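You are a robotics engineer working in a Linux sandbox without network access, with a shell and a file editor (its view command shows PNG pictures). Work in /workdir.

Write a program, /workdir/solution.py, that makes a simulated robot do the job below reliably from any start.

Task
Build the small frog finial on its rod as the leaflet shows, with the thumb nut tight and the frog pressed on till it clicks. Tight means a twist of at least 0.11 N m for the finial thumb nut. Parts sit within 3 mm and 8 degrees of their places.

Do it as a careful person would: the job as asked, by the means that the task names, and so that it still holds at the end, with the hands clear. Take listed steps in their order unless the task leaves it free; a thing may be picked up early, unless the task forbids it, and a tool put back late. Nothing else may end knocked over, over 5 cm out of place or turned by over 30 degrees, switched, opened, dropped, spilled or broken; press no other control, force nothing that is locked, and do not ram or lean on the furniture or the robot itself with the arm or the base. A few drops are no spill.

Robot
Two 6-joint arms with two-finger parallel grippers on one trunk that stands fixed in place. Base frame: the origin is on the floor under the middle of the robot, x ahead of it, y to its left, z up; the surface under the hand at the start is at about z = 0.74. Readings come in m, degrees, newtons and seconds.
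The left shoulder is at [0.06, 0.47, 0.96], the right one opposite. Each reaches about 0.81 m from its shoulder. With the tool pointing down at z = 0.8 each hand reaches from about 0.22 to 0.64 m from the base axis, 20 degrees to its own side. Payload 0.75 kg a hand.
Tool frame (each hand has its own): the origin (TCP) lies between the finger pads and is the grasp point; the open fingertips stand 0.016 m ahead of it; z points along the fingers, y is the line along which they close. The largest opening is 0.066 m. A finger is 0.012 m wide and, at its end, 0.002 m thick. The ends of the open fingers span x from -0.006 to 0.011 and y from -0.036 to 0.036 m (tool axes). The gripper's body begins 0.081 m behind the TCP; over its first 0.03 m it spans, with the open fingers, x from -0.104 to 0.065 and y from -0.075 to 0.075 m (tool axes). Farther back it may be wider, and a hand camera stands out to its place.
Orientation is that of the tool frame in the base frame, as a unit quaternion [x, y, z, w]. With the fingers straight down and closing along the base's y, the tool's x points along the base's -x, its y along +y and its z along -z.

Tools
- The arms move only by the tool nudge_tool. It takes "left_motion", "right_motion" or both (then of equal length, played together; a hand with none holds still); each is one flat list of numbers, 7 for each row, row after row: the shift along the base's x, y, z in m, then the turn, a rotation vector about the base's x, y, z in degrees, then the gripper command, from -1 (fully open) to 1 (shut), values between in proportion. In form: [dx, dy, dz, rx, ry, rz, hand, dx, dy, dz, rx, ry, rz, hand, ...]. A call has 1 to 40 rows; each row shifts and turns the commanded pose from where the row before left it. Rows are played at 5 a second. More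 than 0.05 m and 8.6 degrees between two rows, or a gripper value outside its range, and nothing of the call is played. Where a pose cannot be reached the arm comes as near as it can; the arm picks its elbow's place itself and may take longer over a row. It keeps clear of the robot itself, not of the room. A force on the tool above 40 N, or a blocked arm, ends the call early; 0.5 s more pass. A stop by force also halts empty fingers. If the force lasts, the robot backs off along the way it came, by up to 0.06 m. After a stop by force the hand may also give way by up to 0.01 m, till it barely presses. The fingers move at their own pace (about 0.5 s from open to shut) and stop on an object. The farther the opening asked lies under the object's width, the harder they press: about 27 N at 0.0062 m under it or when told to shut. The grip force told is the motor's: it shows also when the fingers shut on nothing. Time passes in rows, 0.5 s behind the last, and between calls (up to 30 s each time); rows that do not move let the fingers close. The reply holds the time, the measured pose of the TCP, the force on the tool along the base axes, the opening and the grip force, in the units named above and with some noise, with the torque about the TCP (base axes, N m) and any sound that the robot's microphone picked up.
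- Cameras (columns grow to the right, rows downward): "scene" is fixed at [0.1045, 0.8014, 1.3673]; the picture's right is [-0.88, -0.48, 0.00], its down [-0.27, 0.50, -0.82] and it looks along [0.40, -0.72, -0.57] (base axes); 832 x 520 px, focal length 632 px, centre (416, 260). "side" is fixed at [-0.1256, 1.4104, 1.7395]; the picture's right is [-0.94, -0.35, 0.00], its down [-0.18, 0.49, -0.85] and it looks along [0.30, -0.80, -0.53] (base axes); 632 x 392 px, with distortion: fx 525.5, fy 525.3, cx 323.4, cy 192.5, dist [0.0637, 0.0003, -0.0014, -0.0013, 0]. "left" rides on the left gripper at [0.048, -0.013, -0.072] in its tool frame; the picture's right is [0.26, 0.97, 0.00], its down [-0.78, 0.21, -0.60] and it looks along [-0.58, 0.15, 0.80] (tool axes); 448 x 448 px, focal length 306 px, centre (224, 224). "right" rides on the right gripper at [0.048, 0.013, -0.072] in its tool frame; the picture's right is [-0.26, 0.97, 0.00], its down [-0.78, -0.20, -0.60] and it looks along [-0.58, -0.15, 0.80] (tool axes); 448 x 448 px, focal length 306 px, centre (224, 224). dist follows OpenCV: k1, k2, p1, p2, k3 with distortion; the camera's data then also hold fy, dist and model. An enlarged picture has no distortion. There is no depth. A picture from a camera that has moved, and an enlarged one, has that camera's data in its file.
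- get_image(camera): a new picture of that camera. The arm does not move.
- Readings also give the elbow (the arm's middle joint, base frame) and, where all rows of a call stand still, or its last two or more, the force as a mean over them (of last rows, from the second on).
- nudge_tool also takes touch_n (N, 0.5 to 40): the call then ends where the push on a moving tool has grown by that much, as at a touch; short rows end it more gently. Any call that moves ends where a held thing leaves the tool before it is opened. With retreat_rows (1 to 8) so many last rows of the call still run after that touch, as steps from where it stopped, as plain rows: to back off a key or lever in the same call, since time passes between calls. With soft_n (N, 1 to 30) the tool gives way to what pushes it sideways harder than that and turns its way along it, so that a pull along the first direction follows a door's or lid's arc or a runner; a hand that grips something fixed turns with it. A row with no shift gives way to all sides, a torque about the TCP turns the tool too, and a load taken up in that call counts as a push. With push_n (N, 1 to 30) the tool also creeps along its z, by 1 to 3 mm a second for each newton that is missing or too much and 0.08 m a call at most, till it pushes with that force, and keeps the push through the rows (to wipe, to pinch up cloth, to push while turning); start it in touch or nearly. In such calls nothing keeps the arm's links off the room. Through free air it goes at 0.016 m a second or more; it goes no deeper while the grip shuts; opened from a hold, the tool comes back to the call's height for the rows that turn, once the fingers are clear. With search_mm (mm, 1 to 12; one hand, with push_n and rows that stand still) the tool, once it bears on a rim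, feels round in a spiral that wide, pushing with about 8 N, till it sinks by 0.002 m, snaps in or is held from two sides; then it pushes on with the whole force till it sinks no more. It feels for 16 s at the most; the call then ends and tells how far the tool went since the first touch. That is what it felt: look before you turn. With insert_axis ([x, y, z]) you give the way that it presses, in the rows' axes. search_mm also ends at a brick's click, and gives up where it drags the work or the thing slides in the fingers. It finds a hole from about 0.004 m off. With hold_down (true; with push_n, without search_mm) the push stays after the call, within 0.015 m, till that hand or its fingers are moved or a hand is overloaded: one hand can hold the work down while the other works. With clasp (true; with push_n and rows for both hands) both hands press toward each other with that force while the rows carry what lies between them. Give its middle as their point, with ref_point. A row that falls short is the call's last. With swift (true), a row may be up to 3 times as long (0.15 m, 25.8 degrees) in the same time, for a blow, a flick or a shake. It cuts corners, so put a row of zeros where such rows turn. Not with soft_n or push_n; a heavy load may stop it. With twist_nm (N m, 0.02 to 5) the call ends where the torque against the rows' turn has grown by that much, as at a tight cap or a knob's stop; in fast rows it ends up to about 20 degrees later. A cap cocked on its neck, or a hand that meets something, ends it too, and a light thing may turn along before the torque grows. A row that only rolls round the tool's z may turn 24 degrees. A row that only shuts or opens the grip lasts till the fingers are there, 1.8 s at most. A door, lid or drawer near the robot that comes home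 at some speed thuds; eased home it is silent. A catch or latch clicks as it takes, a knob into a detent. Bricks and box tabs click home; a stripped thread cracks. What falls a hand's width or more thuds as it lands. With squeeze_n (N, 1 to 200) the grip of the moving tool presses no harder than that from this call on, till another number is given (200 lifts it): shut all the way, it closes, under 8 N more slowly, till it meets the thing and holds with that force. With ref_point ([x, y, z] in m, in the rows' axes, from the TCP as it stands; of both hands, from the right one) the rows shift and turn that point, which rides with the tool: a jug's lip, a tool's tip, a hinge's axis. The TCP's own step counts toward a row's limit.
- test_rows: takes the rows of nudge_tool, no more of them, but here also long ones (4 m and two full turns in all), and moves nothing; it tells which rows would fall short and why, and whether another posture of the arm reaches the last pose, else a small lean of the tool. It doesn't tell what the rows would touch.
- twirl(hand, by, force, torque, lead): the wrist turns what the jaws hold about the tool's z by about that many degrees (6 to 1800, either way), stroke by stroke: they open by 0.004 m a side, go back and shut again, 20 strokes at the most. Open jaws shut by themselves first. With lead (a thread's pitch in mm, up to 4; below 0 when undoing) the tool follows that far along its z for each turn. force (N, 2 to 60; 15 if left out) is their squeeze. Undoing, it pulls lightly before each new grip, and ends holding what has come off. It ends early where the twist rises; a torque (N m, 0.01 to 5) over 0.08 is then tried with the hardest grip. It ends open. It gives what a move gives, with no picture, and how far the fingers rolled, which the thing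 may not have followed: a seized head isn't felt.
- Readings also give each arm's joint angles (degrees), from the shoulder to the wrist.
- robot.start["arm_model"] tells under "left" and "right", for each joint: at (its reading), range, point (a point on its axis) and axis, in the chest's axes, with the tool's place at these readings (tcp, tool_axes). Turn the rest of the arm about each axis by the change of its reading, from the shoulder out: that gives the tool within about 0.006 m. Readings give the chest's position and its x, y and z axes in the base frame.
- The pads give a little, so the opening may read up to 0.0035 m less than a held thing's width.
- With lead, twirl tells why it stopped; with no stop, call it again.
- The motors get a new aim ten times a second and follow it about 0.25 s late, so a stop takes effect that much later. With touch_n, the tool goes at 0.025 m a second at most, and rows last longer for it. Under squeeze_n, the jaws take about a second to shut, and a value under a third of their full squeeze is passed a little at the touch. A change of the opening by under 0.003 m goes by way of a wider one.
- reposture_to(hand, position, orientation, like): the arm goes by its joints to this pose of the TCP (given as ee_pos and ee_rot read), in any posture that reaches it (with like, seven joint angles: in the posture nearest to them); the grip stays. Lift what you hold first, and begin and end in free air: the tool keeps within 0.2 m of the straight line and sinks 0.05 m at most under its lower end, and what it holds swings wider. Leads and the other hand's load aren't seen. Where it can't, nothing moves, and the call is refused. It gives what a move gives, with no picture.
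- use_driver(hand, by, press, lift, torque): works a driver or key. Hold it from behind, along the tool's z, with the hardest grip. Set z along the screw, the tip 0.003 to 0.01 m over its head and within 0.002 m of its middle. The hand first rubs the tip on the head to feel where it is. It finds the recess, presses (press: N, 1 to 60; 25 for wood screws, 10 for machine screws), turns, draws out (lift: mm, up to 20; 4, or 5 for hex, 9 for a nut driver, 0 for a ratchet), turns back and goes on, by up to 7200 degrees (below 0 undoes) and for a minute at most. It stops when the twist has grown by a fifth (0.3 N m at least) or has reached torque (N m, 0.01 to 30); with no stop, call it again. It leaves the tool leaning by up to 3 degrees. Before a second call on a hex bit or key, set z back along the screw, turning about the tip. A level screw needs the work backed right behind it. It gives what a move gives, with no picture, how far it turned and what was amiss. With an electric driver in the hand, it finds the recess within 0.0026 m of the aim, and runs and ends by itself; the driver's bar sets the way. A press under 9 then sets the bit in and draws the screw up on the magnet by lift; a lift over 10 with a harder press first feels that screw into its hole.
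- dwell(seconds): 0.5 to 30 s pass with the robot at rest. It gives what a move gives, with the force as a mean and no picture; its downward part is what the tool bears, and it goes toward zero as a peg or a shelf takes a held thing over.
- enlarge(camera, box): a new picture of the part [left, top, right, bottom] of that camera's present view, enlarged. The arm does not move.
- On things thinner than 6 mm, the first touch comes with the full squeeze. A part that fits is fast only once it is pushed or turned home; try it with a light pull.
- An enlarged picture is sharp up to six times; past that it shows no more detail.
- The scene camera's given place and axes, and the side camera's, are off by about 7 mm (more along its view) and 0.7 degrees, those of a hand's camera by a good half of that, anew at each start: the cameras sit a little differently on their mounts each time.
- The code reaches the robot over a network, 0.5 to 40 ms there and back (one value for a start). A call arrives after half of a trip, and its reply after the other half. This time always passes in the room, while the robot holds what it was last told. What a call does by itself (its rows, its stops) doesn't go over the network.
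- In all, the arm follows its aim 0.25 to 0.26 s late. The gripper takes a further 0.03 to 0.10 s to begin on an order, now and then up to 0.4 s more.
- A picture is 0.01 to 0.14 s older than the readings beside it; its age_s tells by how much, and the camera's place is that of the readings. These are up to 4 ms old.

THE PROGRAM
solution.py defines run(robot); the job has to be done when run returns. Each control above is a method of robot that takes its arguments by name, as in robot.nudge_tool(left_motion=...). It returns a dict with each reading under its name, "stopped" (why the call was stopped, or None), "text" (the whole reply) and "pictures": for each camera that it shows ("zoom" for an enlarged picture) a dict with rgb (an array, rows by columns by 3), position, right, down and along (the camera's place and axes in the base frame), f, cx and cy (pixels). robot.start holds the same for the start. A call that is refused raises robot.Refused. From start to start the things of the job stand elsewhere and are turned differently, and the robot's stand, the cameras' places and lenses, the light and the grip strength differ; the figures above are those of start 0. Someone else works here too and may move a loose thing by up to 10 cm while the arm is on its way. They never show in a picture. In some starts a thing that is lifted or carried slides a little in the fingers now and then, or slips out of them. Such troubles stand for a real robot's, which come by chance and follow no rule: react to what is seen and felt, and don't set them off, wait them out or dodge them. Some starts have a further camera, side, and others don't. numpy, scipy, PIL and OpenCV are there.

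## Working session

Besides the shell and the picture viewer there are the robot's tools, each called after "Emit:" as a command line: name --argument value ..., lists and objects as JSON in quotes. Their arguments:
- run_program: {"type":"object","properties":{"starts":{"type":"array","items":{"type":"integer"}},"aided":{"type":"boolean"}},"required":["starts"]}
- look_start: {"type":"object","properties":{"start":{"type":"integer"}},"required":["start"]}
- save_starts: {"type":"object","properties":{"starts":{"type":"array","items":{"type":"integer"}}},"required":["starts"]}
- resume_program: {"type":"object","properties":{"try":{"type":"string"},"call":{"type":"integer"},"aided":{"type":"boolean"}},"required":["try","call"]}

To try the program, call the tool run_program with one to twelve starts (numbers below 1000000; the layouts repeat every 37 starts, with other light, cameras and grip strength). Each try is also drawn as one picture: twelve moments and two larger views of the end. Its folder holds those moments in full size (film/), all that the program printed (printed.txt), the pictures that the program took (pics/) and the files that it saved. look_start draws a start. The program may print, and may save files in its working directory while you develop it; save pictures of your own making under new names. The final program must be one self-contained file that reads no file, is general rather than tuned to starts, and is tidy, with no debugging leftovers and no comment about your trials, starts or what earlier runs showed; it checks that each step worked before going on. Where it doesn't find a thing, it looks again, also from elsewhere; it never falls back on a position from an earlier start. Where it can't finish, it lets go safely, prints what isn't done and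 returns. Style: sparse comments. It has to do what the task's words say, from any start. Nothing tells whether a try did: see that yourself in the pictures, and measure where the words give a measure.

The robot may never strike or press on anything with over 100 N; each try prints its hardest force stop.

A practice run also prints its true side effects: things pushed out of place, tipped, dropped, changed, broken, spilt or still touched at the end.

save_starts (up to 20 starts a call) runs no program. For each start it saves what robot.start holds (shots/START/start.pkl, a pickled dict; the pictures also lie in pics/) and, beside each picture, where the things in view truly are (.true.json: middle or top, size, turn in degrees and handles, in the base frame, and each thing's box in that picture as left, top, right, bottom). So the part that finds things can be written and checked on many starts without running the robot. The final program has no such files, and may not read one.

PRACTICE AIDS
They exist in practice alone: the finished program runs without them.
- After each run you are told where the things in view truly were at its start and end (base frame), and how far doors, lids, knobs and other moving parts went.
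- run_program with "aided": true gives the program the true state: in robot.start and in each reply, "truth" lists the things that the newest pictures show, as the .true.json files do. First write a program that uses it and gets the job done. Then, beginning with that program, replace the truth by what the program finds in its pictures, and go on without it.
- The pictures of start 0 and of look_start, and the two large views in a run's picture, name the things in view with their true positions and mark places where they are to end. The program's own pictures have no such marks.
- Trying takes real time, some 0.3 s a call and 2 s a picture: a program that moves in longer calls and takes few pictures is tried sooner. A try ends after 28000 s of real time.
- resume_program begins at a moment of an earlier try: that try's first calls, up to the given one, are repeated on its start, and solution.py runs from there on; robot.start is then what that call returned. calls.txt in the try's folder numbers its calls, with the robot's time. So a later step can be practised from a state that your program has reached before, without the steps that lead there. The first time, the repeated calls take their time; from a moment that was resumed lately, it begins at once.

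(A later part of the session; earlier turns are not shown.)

```bash
cd /workdir && wc -l src/*.py dev/*.py && cat dev/b.sh
```

```text
  101 src/a_cam.py
  104 src/b_grid.py
   38 src/c_kin.py
  212 src/d_arm.py
   45 src/e_fingers.py
  135 src/f_parts.py
   63 src/g_fit.py
   87 src/h_room.py
  153 src/i_find.py
  555 src/j_job.py
   36 dev/base.py
  128 dev/common.py
   95 dev/dbg.py
    8 dev/kv.py
   37 dev/ld.py
   12 dev/mont.py
   11 dev/off.py
   15 dev/rec.py
    8 dev/surv.py
 1843 total
#!/bin/bash
# build solution.py from src + optional test script
cd /workdir; cat src/*.py "$@" > solution.py; python3 -m py_compile solution.py
```

```bash
cd /workdir && cat src/j_job.py
```

```text
ORDER = [PLINTH, SPOOL, BEAD, CUP, BALL, COLLAR, NUT, PAD, FROG]
SEAT = dict(zip(ORDER, BOARD_Z + 0.02 + np.cumsum([0] + [part.height for part in ORDER[:-1]])))
ROD_TOP = BOARD_Z + FOOT.height
LEAD = 0.00125 / (2 * np.pi)
TIGHT = 0.22  # twice the twist asked, since the reading holds the joints' friction too
GRIP_LEVEL = {SPOOL: 0.027, CUP: 0.011, BALL: 0.025, FROG: 0.0106}
PAD_POINT = np.array([0.003, 0.0, 0.0095])
NUT_POINT = np.array([0.0, 0.0, 0.012])
TILTS = np.radians(np.arange(0, 46, 2.5))
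PUTTING_SPOTS = np.array(list(itertools.product(np.arange(-0.135, 0.14, 0.045), np.arange(-0.3, 0.31, 0.05), [BOARD_Z])))
# Places to look from with the left hand (x, y, heading, tilt); the right hand's are their mirror images.
STATIONS = [[(-0.16, 0.1, 0.0, 0.0), (-0.16, 0.33, 0.0, 0.0), (-0.05, 0.2, 1.2, 0.0),
             (-0.02, 0.26, 0.3, -0.2), (-0.04, 0.1, -0.4, 0.0), (-0.08, 0.26, -1.3, 0.3)],
            [(-0.12, 0.0, -0.9, 0.1), (-0.12, 0.2, 0.0, 0.3), (-0.14, 0.3, 1.0, 0.0),
             (0.04, 0.36, 0.0, 0.2), (0.05, 0.2, -0.5, 0.3), (0.02, 0.05, -0.8, 0.3)]]


def grip_on(part, place, heading, tilt):
    """The tool's pose with its pads on the part's widest band and its fingertips just off the board."""
    axes = tool_axes(heading, tilt)
    level = max(GRIP_LEVEL.get(part, 0), 0.001 + 0.0051 * (np.cos(tilt) + abs(np.sin(tilt))))
    return pose(apply(place, [-0.0009 * (part is FROG), 0, level]) - axes @ PAD_POINT, axes)


def grip_cost(arm, T, gap, posts, limit=np.inf):
    """Cost of reaching down to T; infinite where it cannot be done, or not below that limit."""
    cost = strain(arm, T)
    if cost < limit:
        cost += strain(arm, raised(T, 0.065))
    free = room(arm, T, gap, posts) if cost < limit else 0
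    return np.inf if free < 0.006 else cost + 3 * max(1 - free / 0.025, 0) ** 2


def opening(part):
    return min(2 * part.radius + 0.016, OPEN)


def cheapest(options):
    return min(options, key=lambda option: option[0])


class Job:
    """Keeps the places of the things on the board, the parts on the rod, and the load: arm, part, pose in the tool."""

    def __init__(self, robot):
        self.rig = Rig(robot)
        self.arms = list(self.rig.arms.values())
        self.places, self.built, self.to_do = {}, [], list(ORDER)
        self.load, self.picked_from, self.left_at = None, None, np.eye(4)

    def on_rod(self, z, yaw=0.0):
        return pose([*self.places[FOOT][:2, 3], z], about(2, yaw))

    def posts(self, but=None):
        if FOOT not in self.places:
            return np.array([(0, 0, 1, ROD_TOP)])
        axis = self.places[FOOT][:2, 3]
        posts = [(*axis, FOOT.radius, SEAT[PLINTH]), (*axis, 0.004, ROD_TOP)]
        posts += [(*axis, part.radius, SEAT[part] + part.height) for part in self.built]
        return np.array(posts + [post(part, T) for part, T in self.places.items() if part not in (FOOT, but)])

    def go(self, arm, goal):
        carried = apply(self.load[2], self.load[1].cloud[::5]) if self.holds(arm) else None
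        for T in route(arm, goal, self.posts(), carried):
            stop = arm.glide(T)
            if stop:
                raise Trouble(f"the {arm.name} arm was stopped on its way ({stop})")

    def holds(self, arm):
        return self.load is not None and self.load[0] is arm

    def park(self, arm):
        point = arm.shoulder() + [0.27, -0.03 * arm.side, 0.1]
        if norm(arm.tool()[:3, 3] - point) > 0.04:
            self.go(arm, pose(point, tool_axes(arm.heading(point))))

    def travel(self, arm, goal):
        for other in self.arms:
            if other is not arm:
                self.park(other)
        self.go(arm, goal)

    def survey(self, arm, stations):
        views = []
        for x, y, heading, tilt in stations:
            self.travel(arm, overhead(arm, pose([x, y * arm.side, 1.01], tool_axes(heading * arm.side, tilt)), 0))
            views.append(arm.look())
        return views

    def get_bearings(self, arm):
        """Tie the arm to the board and its camera to its fingers; returns the views taken."""
        views = []
        for stations in STATIONS:
            for half in (stations[:3], stations[3:]):
                views += self.survey(arm, half)
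                centre_board(arm, views)
            if arm.fixes >= 4 and calibrate_fingers(arm, views):
                return views
        raise Trouble(f"the {arm.name} hand does not make out the board and its own fingers")

    def take_stock(self, views, parts):
        """Update the places of the foot and of those parts, as far as the views show them."""
        found = {}
        for part in [FOOT] + parts:
            place = find_part(BASE if part is FOOT else part, views, found)
            if place is not None:
                found[part] = self.places[part] = place
            if part is FOOT and FOOT in self.places:
                for view in views:
                    view.covers = self.stack_shadows(view)

    def stack_shadows(self, view):
        return [shadow(part, self.on_rod(SEAT[part]), view) for part in self.built]

    def look_at(self, arm, point, distance, side=0.0):
        """A view with that point just beyond the fingertips in the picture."""
        sight = arm.eye[:3, 3] + distance * unit(TIP - arm.eye[:3, 3])
        options = []
        for tilt, swing in itertools.product(np.arange(0, 1.2, 0.1), (side, side - 0.4, side + 0.4, side / 2)):
            axes = tool_axes(arm.heading(point) + swing, tilt)
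            T = pose(point - axes @ sight, axes)
            tight = max(1 - room(arm, T, OPEN, self.posts()) / 0.03, 0)
            options.append((strain(arm, T) + 10 * tight + 0.5 * abs(tilt - 0.2) + abs(side) * abs(swing - side), T))
        self.travel(arm, cheapest(options)[1])
        return arm.look()

    def refit(self, part, view, level, span):
        """Update the place of the part, which rests at that level, from a close view."""
        T = raised(self.places[part], level - self.places[part][2, 3])
        spans = [span, span, 0 if view.fixed else 0.002]
        T, share = fit_shape(part, T, [view], spans + [0, 0, 0.2 * (part is FROG)], spans)
        if share < (0.42 if lean_of(T) < 0.1 else 0.3):
            raise Trouble(f"the {part.name} is not seen where it was")
        self.places[part] = T

    def free_arms(self):
        """The arms that hold nothing, the one whose hand is nearest to the rod first."""
        return sorted((arm for arm in self.arms if not self.holds(arm)),
                      key=lambda arm: norm((arm.tool() - self.on_rod(ROD_TOP))[:3, 3]))

    def see_foot(self, arm):
        view = self.look_at(arm, self.on_rod(BOARD_Z + 0.06)[:3, 3], 0.28)
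        view.covers = self.stack_shadows(view)
        self.refit(FOOT, view, BOARD_Z, 0.008)
        view.covers = []
        return view

    def lowest(self, part, tilt):
        """How far down the rod the part can be carried before the rod's tip nears the palm."""
        grip = grip_on(part, np.eye(4), 0, tilt)
        return max(SEAT[part], ROD_TOP - apply(grip, PAD_POINT)[2] - (0.074 + PAD_POINT[2]) / np.cos(tilt))

    def threading(self, part, arm, tilt):
        """Cost and heading of the best way to bring the part over the rod with that tilt."""
        ahead = arm.heading(self.on_rod(0)[:3, 3])
        return min((sum(strain(arm, grip_on(part, self.on_rod(z), heading, tilt))
                        for z in (ROD_TOP + 0.026, self.lowest(part, tilt))), heading)
                   for heading in ahead + np.radians([0, -20, 20, -40, 40]))

    def gripping(self, part, place, arm, tilt, headings):
        """Cost and heading of the best grip on the upright part with that tilt."""
        best, posts = (np.inf, 0.0), self.posts(part)
        for heading in headings:
            best = min(best, (grip_cost(arm, grip_on(part, place, heading, tilt), opening(part), posts, best[0]), heading))
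        return best

    def headings(self, place, arm, across_knees):
        if across_knees:
            return yaw_of(place) + np.array([0, np.pi])
        return arm.heading(place[:3, 3]) + np.radians(np.arange(-165, 166, 15))

    def rod_costs(self, part):
        """The arms and tilts with which the part can go onto the rod, the cheapest first."""
        options = [(3 * tilt + 10 * max(tilt - 0.6, 0) + self.threading(part, arm, tilt)[0], arm, tilt)
                   for arm, tilt in itertools.product(self.arms, TILTS)]
        options = sorted((option for option in options if option[0] < np.inf), key=lambda option: option[0])
        if not options:
            raise Trouble("the rod is out of reach")
        return options

    def plan(self, part, place, rod_costs):
        """Cost, arm, tilt and heading of the best grip from which the part can go straight onto the rod."""
        best = np.inf, None, 0.0, 0.0
        for cost, arm, tilt in rod_costs:
            if cost < best[0]:
                more, heading = self.gripping(part, place, arm, tilt, self.headings(place, arm, part is FROG))
                best = cheapest([best, (cost + more, arm, tilt, heading)])
        return best

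    def plan_relay(self, part, rod_costs):
        """Cost of the grip that it leads to, grip, and new place for moving the part to a handier spot."""
        here, posts, grips = self.places[part], self.posts(part), []
        for arm, tilt, across_knees in itertools.product(self.arms, TILTS, {False, part is FROG}):
            cost, heading = self.gripping(part, here, arm, tilt, self.headings(here, arm, across_knees))
            grips.append((cost + 3 * tilt - 1.5 * across_knees, arm, tilt, heading))
        cost, arm, tilt, heading = cheapest(grips)
        if cost == np.inf:
            raise Trouble(f"the {part.name} is out of reach")
        spots = []
        for spot, swing in itertools.product(PUTTING_SPOTS, (0, -0.6, 0.6)):
            if apart(spot[None], posts) > part.radius + 0.02:
                ahead = arm.heading(spot) + swing
                place = pose(spot, about(2, yaw_of(here) + ahead - heading))
                cost = self.gripping(part, place, arm, tilt, [ahead])[0]
                spots.append((cost + 5 * abs(norm(place[:2, 3] - rod_costs[0][1].shoulder()[:2]) - 0.42), cost, place))
        spots = sorted(spots, key=lambda spot: spot[0])[:24]
        _, place = cheapest([(np.inf, None)] + [(0.5 * cost + min(self.plan(part, place, rod_costs)[0], 20 + rank), place)
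                                                for rank, cost, place in spots])
        if place is None:
            raise Trouble(f"no spot is free for the {part.name}")
        return self.plan(part, place, rod_costs)[0], (arm, grip_on(part, here, heading, tilt)), place

    def plan_righting(self, part):
        """Arm and grip with the jaws' line level and square to the fallen part's axis, and the tilt that rights it."""
        here, posts, best = self.places[part], self.posts(part), (np.inf,)
        axis, lean = here[:3, 2], lean_of(here)
        band = apply(here, [0, 0, 0.016 if part is FROG else GRIP_LEVEL.get(part, part.height / 2)])
        headings = np.arctan2(axis[1], axis[0]) + (ANGLES[::4] if lean > 3 else ANGLES[::36])
        for arm, heading, tilt in itertools.product(self.arms, headings, np.r_[TILTS, -TILTS]):
            axes = tool_axes(heading, tilt)
            T = pose(band - axes @ PAD_POINT, axes)
            tips = np.vstack([finger_corners(opening(part), side, 0) for side in (1, -1)])
            T = raised(T, max(0.001 - headroom(apply(T, tips)), 0))
            way = -np.sign(tilt + 1e-6) if lean > 3 else np.sign(axis @ about(2, heading)[:, 0])
            cost = abs(tilt) + 4 * abs(tilt + way * lean) + 2 * (tilt + way * lean < -1)
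            cost += grip_cost(arm, T, opening(part), posts, best[0] - cost)
            best = cheapest([best, (cost, arm, T, tilt + way * lean)])
        if best[0] == np.inf:
            raise Trouble(f"the fallen {part.name} cannot be gripped")
        return best[1:]

    def plan_release(self, part, arm, held, upright_tilt):
        """Where to let the held part go, as near upright as the hand can lean, so that it settles onto its base."""
        posts, best = self.posts(part), (np.inf, None)
        spots = [(apart(spot[None], posts) - part.radius, spot) for spot in PUTTING_SPOTS]
        for tilt in np.clip(upright_tilt, -1.4, 1.4) - np.sign(upright_tilt) * np.arange(0, 0.7, 0.05):
            T = pose([0, 0, 0], tool_axes(0, tilt))
            low, palm = apply(T @ held, part.cloud)[:, 2].min(), apply(T, PALM)[:, 2].min()
            drop = max(low - palm + 0.012, 0)
            lean = abs(upright_tilt - tilt)
            for (clear, spot), heading in itertools.product(spots, ANGLES[::6]):
                cost = 4 * lean + 30 * max(lean - 1.2, 0) + 70 * drop + 40 * max(0.03 + 0.03 * lean - clear, 0)
                if clear > 0.015 and cost < best[0]:
                    T = pose(spot + (drop - low) * UP, tool_axes(heading, tilt))
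                    cost += 4 * abs(spot[0]) + grip_cost(arm, T, opening(part), posts, best[0] - cost)
                    best = cheapest([best, (cost, T @ held)])
        if best[1] is None:
            raise Trouble(f"no spot is free for the {part.name}")
        return best[1]

    def turn_up(self, part):
        arm, grip, upright_tilt = self.plan_righting(part)
        place = self.plan_release(part, arm, inv(grip) @ self.places[part], upright_tilt)
        self.pick(part, arm, grip)
        self.put_down(place)

    def pick(self, part, arm, T):
        on_part, level = inv(self.places[part]) @ T, self.places[part][2, 3]

        def grip():
            return self.places[part] @ on_part

        self.travel(arm, raised(grip(), 0.065))
        self.refit(part, arm.look(), level, 0.008)
        arm.aim_gap(opening(part))
        above = post(part, self.places[part])[3] + 0.006 - apply(grip(), TIP)[2]
        arm.glide(raised(grip(), above), 0.06)
        self.refit(part, arm.look(), level, 0.004)
        arm.settle(raised(grip(), above), PAD_POINT, across=0.0012, along=0.004, tries=3)
        arm.glide(raised(grip(), 0.004), 0.03)
        if arm.settle(grip(), PAD_POINT, across=0.0015, along=0.0012, tries=3)[2] > 0.005:
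            raise Trouble(f"the fingers do not get down beside the {part.name}")
        lifted = raised(grip(), 0.065)
        arm.set_gap(0, squeeze_n=200)
        held = inv(arm.tool()) @ self.places[part]
        held[1, 3] = 0
        self.load, self.picked_from = (arm, part, held), self.places.pop(part)
        arm.glide(lifted, 0.08)
        if arm.value("finger_gap") < 0.01:
            raise Trouble(f"the {part.name} is not in the hand")

    def put_down(self, place):
        arm, part, held = self.load
        T = place @ inv(held)
        self.travel(arm, raised(T, 0.065))
        arm.look()
        arm.glide(raised(T, 0.008), 0.05)
        arm.settle(raised(T, 0.004), held[:3, 3], across=0.003, along=0.0015, tries=2)
        arm.glide(raised(T, -0.001), 0.02, 0)
        self.let_go(post(part, place)[3] + 0.025)
        self.places[part] = place

    def let_go(self, height):
        arm, part, held = self.load
        self.load, self.left_at = None, arm.tool() @ held
        arm.set_gap(opening(part))
        arm.glide(raised(arm.tool(), max(height - apply(arm.tool(), TIP)[2], 0.01)), 0.08)
        arm.aim_gap(OPEN)

    def fetch(self, part):
        """Take the part in a grip that suits the rod, by way of a handier spot if need be; returns the tilt."""
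        rod_costs = self.rod_costs(part)
        for _ in range(4):
            cost, arm, tilt, heading = self.plan(part, self.places[part], rod_costs)
            if cost > rod_costs[0][0] + 1.5:
                after, how, place = self.plan_relay(part, rod_costs)
                if cost == np.inf or after < cost - 1.5:
                    self.pick(part, *how)
                    self.put_down(place)
                    continue
            self.pick(part, arm, grip_on(part, self.places[part], heading, tilt))
            self.in_hand(arm.look())
            return tilt
        raise Trouble(f"no good grip was found on the {part.name}")

    def in_hand(self, view):
        """Update the held part's pose in the tool."""
        arm, part, held = self.load
        tool = view.T @ inv(arm.eye)
        T, share = fit_shape(part, tool @ held, [view], [0.003] * 3 + [0.03] * 3, [0.005] * 3)
        if share < (0.3 if part is FROG else 0.45) or view.gap < 0.01:
            raise Trouble(f"the {part.name} is not seen in the hand as it was gripped")
        view.covers.append(shadow(part, T, view))
        self.load = arm, part, inv(tool) @ T

    def held_at(self):
        return self.load[0].tool() @ self.load[2]

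    def over_rod(self, axes, z):
        """The tool's pose near those axes that has the held part upright on the rod's axis at height z."""
        held = self.load[2]
        axes = turn(np.cross(axes @ held[:3, 2], UP)) @ axes
        return pose(self.on_rod(z)[:3, 3] - axes @ held[:3, 3], axes)

    def check_rod(self, view):
        """Whatever shows of the finial past the held part has to be where it was."""
        for part in self.built[::-1] + [FOOT]:
            T = self.on_rod(SEAT.get(part, BOARD_Z))
            T, share = fit_shape(part, T, [view], [0.001, 0.001, 0, 0, 0, 0], [0.003, 0.003, 0])
            if share > 0.42:
                return
            view.covers.append(shadow(part, T, view))
        raise Trouble("the foot is not seen where it was")

    def hover(self, axes):
        """Centre the held part just over the rod's tip."""
        arm = self.load[0]
        for _ in range(4):
            arm.glide(self.over_rod(axes, ROD_TOP + 0.006), 0.03)
            arm.settle(self.over_rod(axes, ROD_TOP + 0.005), self.load[2][:3, 3], along=0.003, tries=4)
            self.in_hand(arm.look())
            if norm((self.held_at() - self.on_rod(ROD_TOP))[:2, 3]) < 0.001:
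                break

    def thread(self, tilt):
        """Bring the held part onto the rod's tip; returns the tool's axes there."""
        arm, part, _ = self.load
        axes = tool_axes(self.threading(part, arm, tilt)[1], tilt)
        self.travel(arm, self.over_rod(axes, ROD_TOP + 0.022))
        for _ in range(4):
            view = arm.look()
            self.in_hand(view)
            self.check_rod(view)
            self.hover(axes)
            for depth in (0.007, 0.013):
                arm.glide(self.over_rod(axes, ROD_TOP - depth), 0.02, 0)
                if self.held_at()[2, 3] < ROD_TOP - 0.0045:
                    return axes
            arm.glide(self.over_rod(axes, ROD_TOP + 0.02), 0.04)
        raise Trouble(f"the {part.name} does not go onto the rod")

    def slide_down(self, axes, tilt):
        arm, part, _ = self.load
        end = SEAT[NUT] + 0.007 if part is NUT else self.lowest(part, tilt) + 0.001
        for z in [z for z in ROD_TOP - np.array([0.022, 0.04, 0.065]) if z > end + 0.004] + [end]:
            arm.glide(self.over_rod(axes, z), 0.03, 0)

    def press(self, axes):
        """Aim the held frog ever deeper, which the soft joints turn into a growing push, until it has clicked."""
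        for depth in np.arange(0.015, 0.06, 0.004):
            self.load[0].glide(self.over_rod(axes, ROD_TOP - depth), 0.02, 0)
            if self.rig.clicks:
                return self.load[0].glide(self.over_rod(axes, SEAT[FROG] - 0.002), 0.03, 0)
        raise Trouble("the frog does not click")

    def put_on(self, part):
        tilt = self.fetch(part)
        self.rig.clicks = 0
        axes = self.thread(tilt)
        if part is FROG:
            self.press(axes)
        else:
            self.slide_down(axes, tilt)
        self.let_go(max(ROD_TOP, SEAT[part] + part.height) + 0.015)

    def rise_on_rod(self, part):
        """How far above its seat the part is seen on the rod."""
        for arm in self.free_arms():
            view = self.see_foot(arm)
            T = self.on_rod(SEAT[part] + 0.006 * (part is NUT), yaw_of(self.left_at))
            T, share = fit_shape(part, T, [view], [0.0005, 0.0005, 0.008, 0, 0, 0.1 * (part is FROG)], [0, 0, 0.008])
            if share > 0.4:
                return T[2, 3] - SEAT[part]
        raise Trouble(f"the {part.name} is not seen on the rod")

    def nut_grip(self, arm, tilt, rise, roll=0.0, swing=0.0, point=NUT_POINT):
        middle = self.on_rod(SEAT[NUT] + rise + 0.0056 + 0.0035 * np.sin(tilt))[:3, 3]
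        axes = tool_axes(arm.heading(middle) + swing, tilt, roll)
        return pose(middle - axes @ point, axes)

    def see_nut(self, arm, rise):
        arm.play([], 2)
        T = self.on_rod(SEAT[NUT] + rise)
        T, share = fit_shape(NUT, T, [arm.look()], [0.001, 0.001, 0.0005, 0, 0, 0], [0.004, 0.004, 0.001])
        if share < 0.35:
            raise Trouble("the thumb nut is not seen between the fingers")
        self.places[FOOT][:2, 3] = T[:2, 3]
        return T[2, 3] - SEAT[NUT]

    def run_down(self, arm, tilt, rise):
        """Spin the nut nearly home by rolling the wrist, in strokes as short as the hand's tilt demands."""
        sweep = np.arcsin(0.174 / max(np.sin(tilt), 0.2))
        self.travel(arm, raised(self.nut_grip(arm, tilt, rise, -sweep), 0.035))
        arm.set_gap(0.036)
        arm.glide(raised(self.nut_grip(arm, tilt, rise, -sweep), 0.01), 0.04)
        for stroke in range(int(35 / sweep)):
            if stroke % int(1.2 / sweep) == 0:
                rise = self.see_nut(arm, rise)
            if rise - 2 * sweep * LEAD < 0.0006:
                return
            arm.settle(self.nut_grip(arm, tilt, rise, -sweep), NUT_POINT, across=0.001, along=0.0016, tries=5)
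            arm.set_gap(0, squeeze_n=12)
            arm.roll(2 * sweep, 0.35)
            twist = arm.twist()
            arm.set_gap(0.036)
            arm.roll(-2 * sweep, 0.4)
            rise -= 2 * sweep * LEAD
            if twist > 0.11 and rise < 0.002:
                return
        raise Trouble("the thumb nut does not run down its thread")

    def tighten(self, arm, tilt):
        """Turn on about the rod, in small steps with the full grip, until the twist is well over the one asked."""
        point, twists = NUT_POINT + [0.003, 0, 0], [0.0] * 6
        for _ in range(30):
            arm.glide(self.nut_grip(arm, tilt, 0.0005, 0, 0.27, point), 0.03)
            self.see_nut(arm, 0.0005)
            arm.settle(self.nut_grip(arm, tilt, 0, 0, 0.27, point), point, across=0.0008, along=0.0013)
            arm.set_gap(0, squeeze_n=200)
            gripped = apply(arm.tool(), point)
            for _ in range(6):
                arm.swing(-0.09, point)
                twists.append(arm.twist() / np.cos(tilt))
                if np.mean(twists[-2:]) > TIGHT or np.mean(twists[-6:]) > 0.75 * TIGHT:
                    return arm.set_gap(0.036)
                if norm((apply(arm.tool(), point) - gripped)[:2]) > 0.003:
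                    break
            arm.set_gap(0.036)
        raise Trouble("the thumb nut does not get tight")

    def screw(self, rise):
        _, arm, tilt = cheapest((3 * tilt + strain(arm, self.nut_grip(arm, tilt, rise)), arm, tilt)
                                for arm, tilt in itertools.product(self.arms, TILTS))
        self.run_down(arm, tilt, rise)
        self.tighten(arm, tilt)
        arm.glide(raised(arm.tool(), 0.045), 0.06)
        arm.aim_gap(OPEN)

    def seat(self, part):
        self.built = ORDER[:ORDER.index(part) + 1]
        if part is NUT:
            self.screw(self.rise_on_rod(NUT))
        rise = self.rise_on_rod(part)
        if rise > 0.0025:
            raise Trouble(f"the {part.name} stands {rise * 1000:.0f} mm above its seat")

    def withdraw(self, arm):
        """Lift the hand clear of everything; it keeps only a load that it still has."""
        arm.play([], 3)
        if self.holds(arm) and arm.value("finger_gap") < 0.01:
            self.load = None
        if not self.holds(arm):
            arm.set_gap(arm.value("finger_gap") + 0.012)
        if arm.tool()[2, 3] < 0.98:
            arm.glide(overhead(arm, arm.tool(), arm.tool()[2, 3] + 0.05), 0.05)
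            self.go(arm, overhead(arm, arm.tool(), 1.0))
        if not self.holds(arm):
            arm.aim_gap(OPEN)

    def recover(self, part, stations):
        """Get clear, look the board over anew, and set down what is still held."""
        for arm in self.arms:
            self.withdraw(arm)
        self.built = ORDER[:ORDER.index(part)]
        self.places.pop(part, None)
        views = [view for arm in self.free_arms() for view in self.survey(arm, stations)]
        self.take_stock(views, self.to_do[1:] if self.load else self.to_do)
        if self.load:
            self.put_down(self.picked_from)
        if part in self.places:
            self.see_foot(self.free_arms()[0])

    def mount(self, part):
        for attempt in range(7):
            try:
                if attempt:
                    self.recover(part, STATIONS[(attempt - 1) % 2])
                if part in self.places:
                    self.put_on(part)
                return self.seat(part)
            except Trouble as trouble:
                print(f"Attempt {attempt + 1} with the {part.name}: {trouble}.")
        raise Trouble(f"the {part.name} could not be fitted")

    def set_out(self):
        for arm in self.arms:
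            arm.locate(arm.view(self.rig.robot.start["pictures"][arm.name]))
        views = [view for arm in self.arms for view in self.get_bearings(arm)]
        self.take_stock(views, ORDER)
        for stations in STATIONS[::-1]:
            if len(self.places) <= len(ORDER):
                self.take_stock([view for arm in self.arms for view in self.survey(arm, stations)], ORDER)
        missing = [part.name for part in [FOOT] + ORDER if part not in self.places]
        if missing:
            raise Trouble("not found: " + ", ".join(missing))
        self.see_foot(min(self.arms, key=lambda arm: norm(arm.shoulder() - self.on_rod(ROD_TOP)[:3, 3])))

    def build(self):
        self.set_out()
        while self.to_do:
            self.mount(self.to_do[0])
            self.to_do.pop(0)

    def leave(self):
        for arm in self.arms:
            self.withdraw(arm)
        if self.load:
            self.put_down(self.picked_from)
        for arm in self.arms:
            self.park(arm)


def run(robot):
    job = Job(robot)
    for stage in (job.build, job.leave):
        try:
            stage()
        except Trouble as trouble:
            print(f"Gave up: {trouble}.")
    if job.to_do:
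        print("Not done: " + ", ".join(part.name for part in job.to_do) + ".")
    else:
        print("The finial is built, with the thumb nut tight and the frog clicked on.")
```

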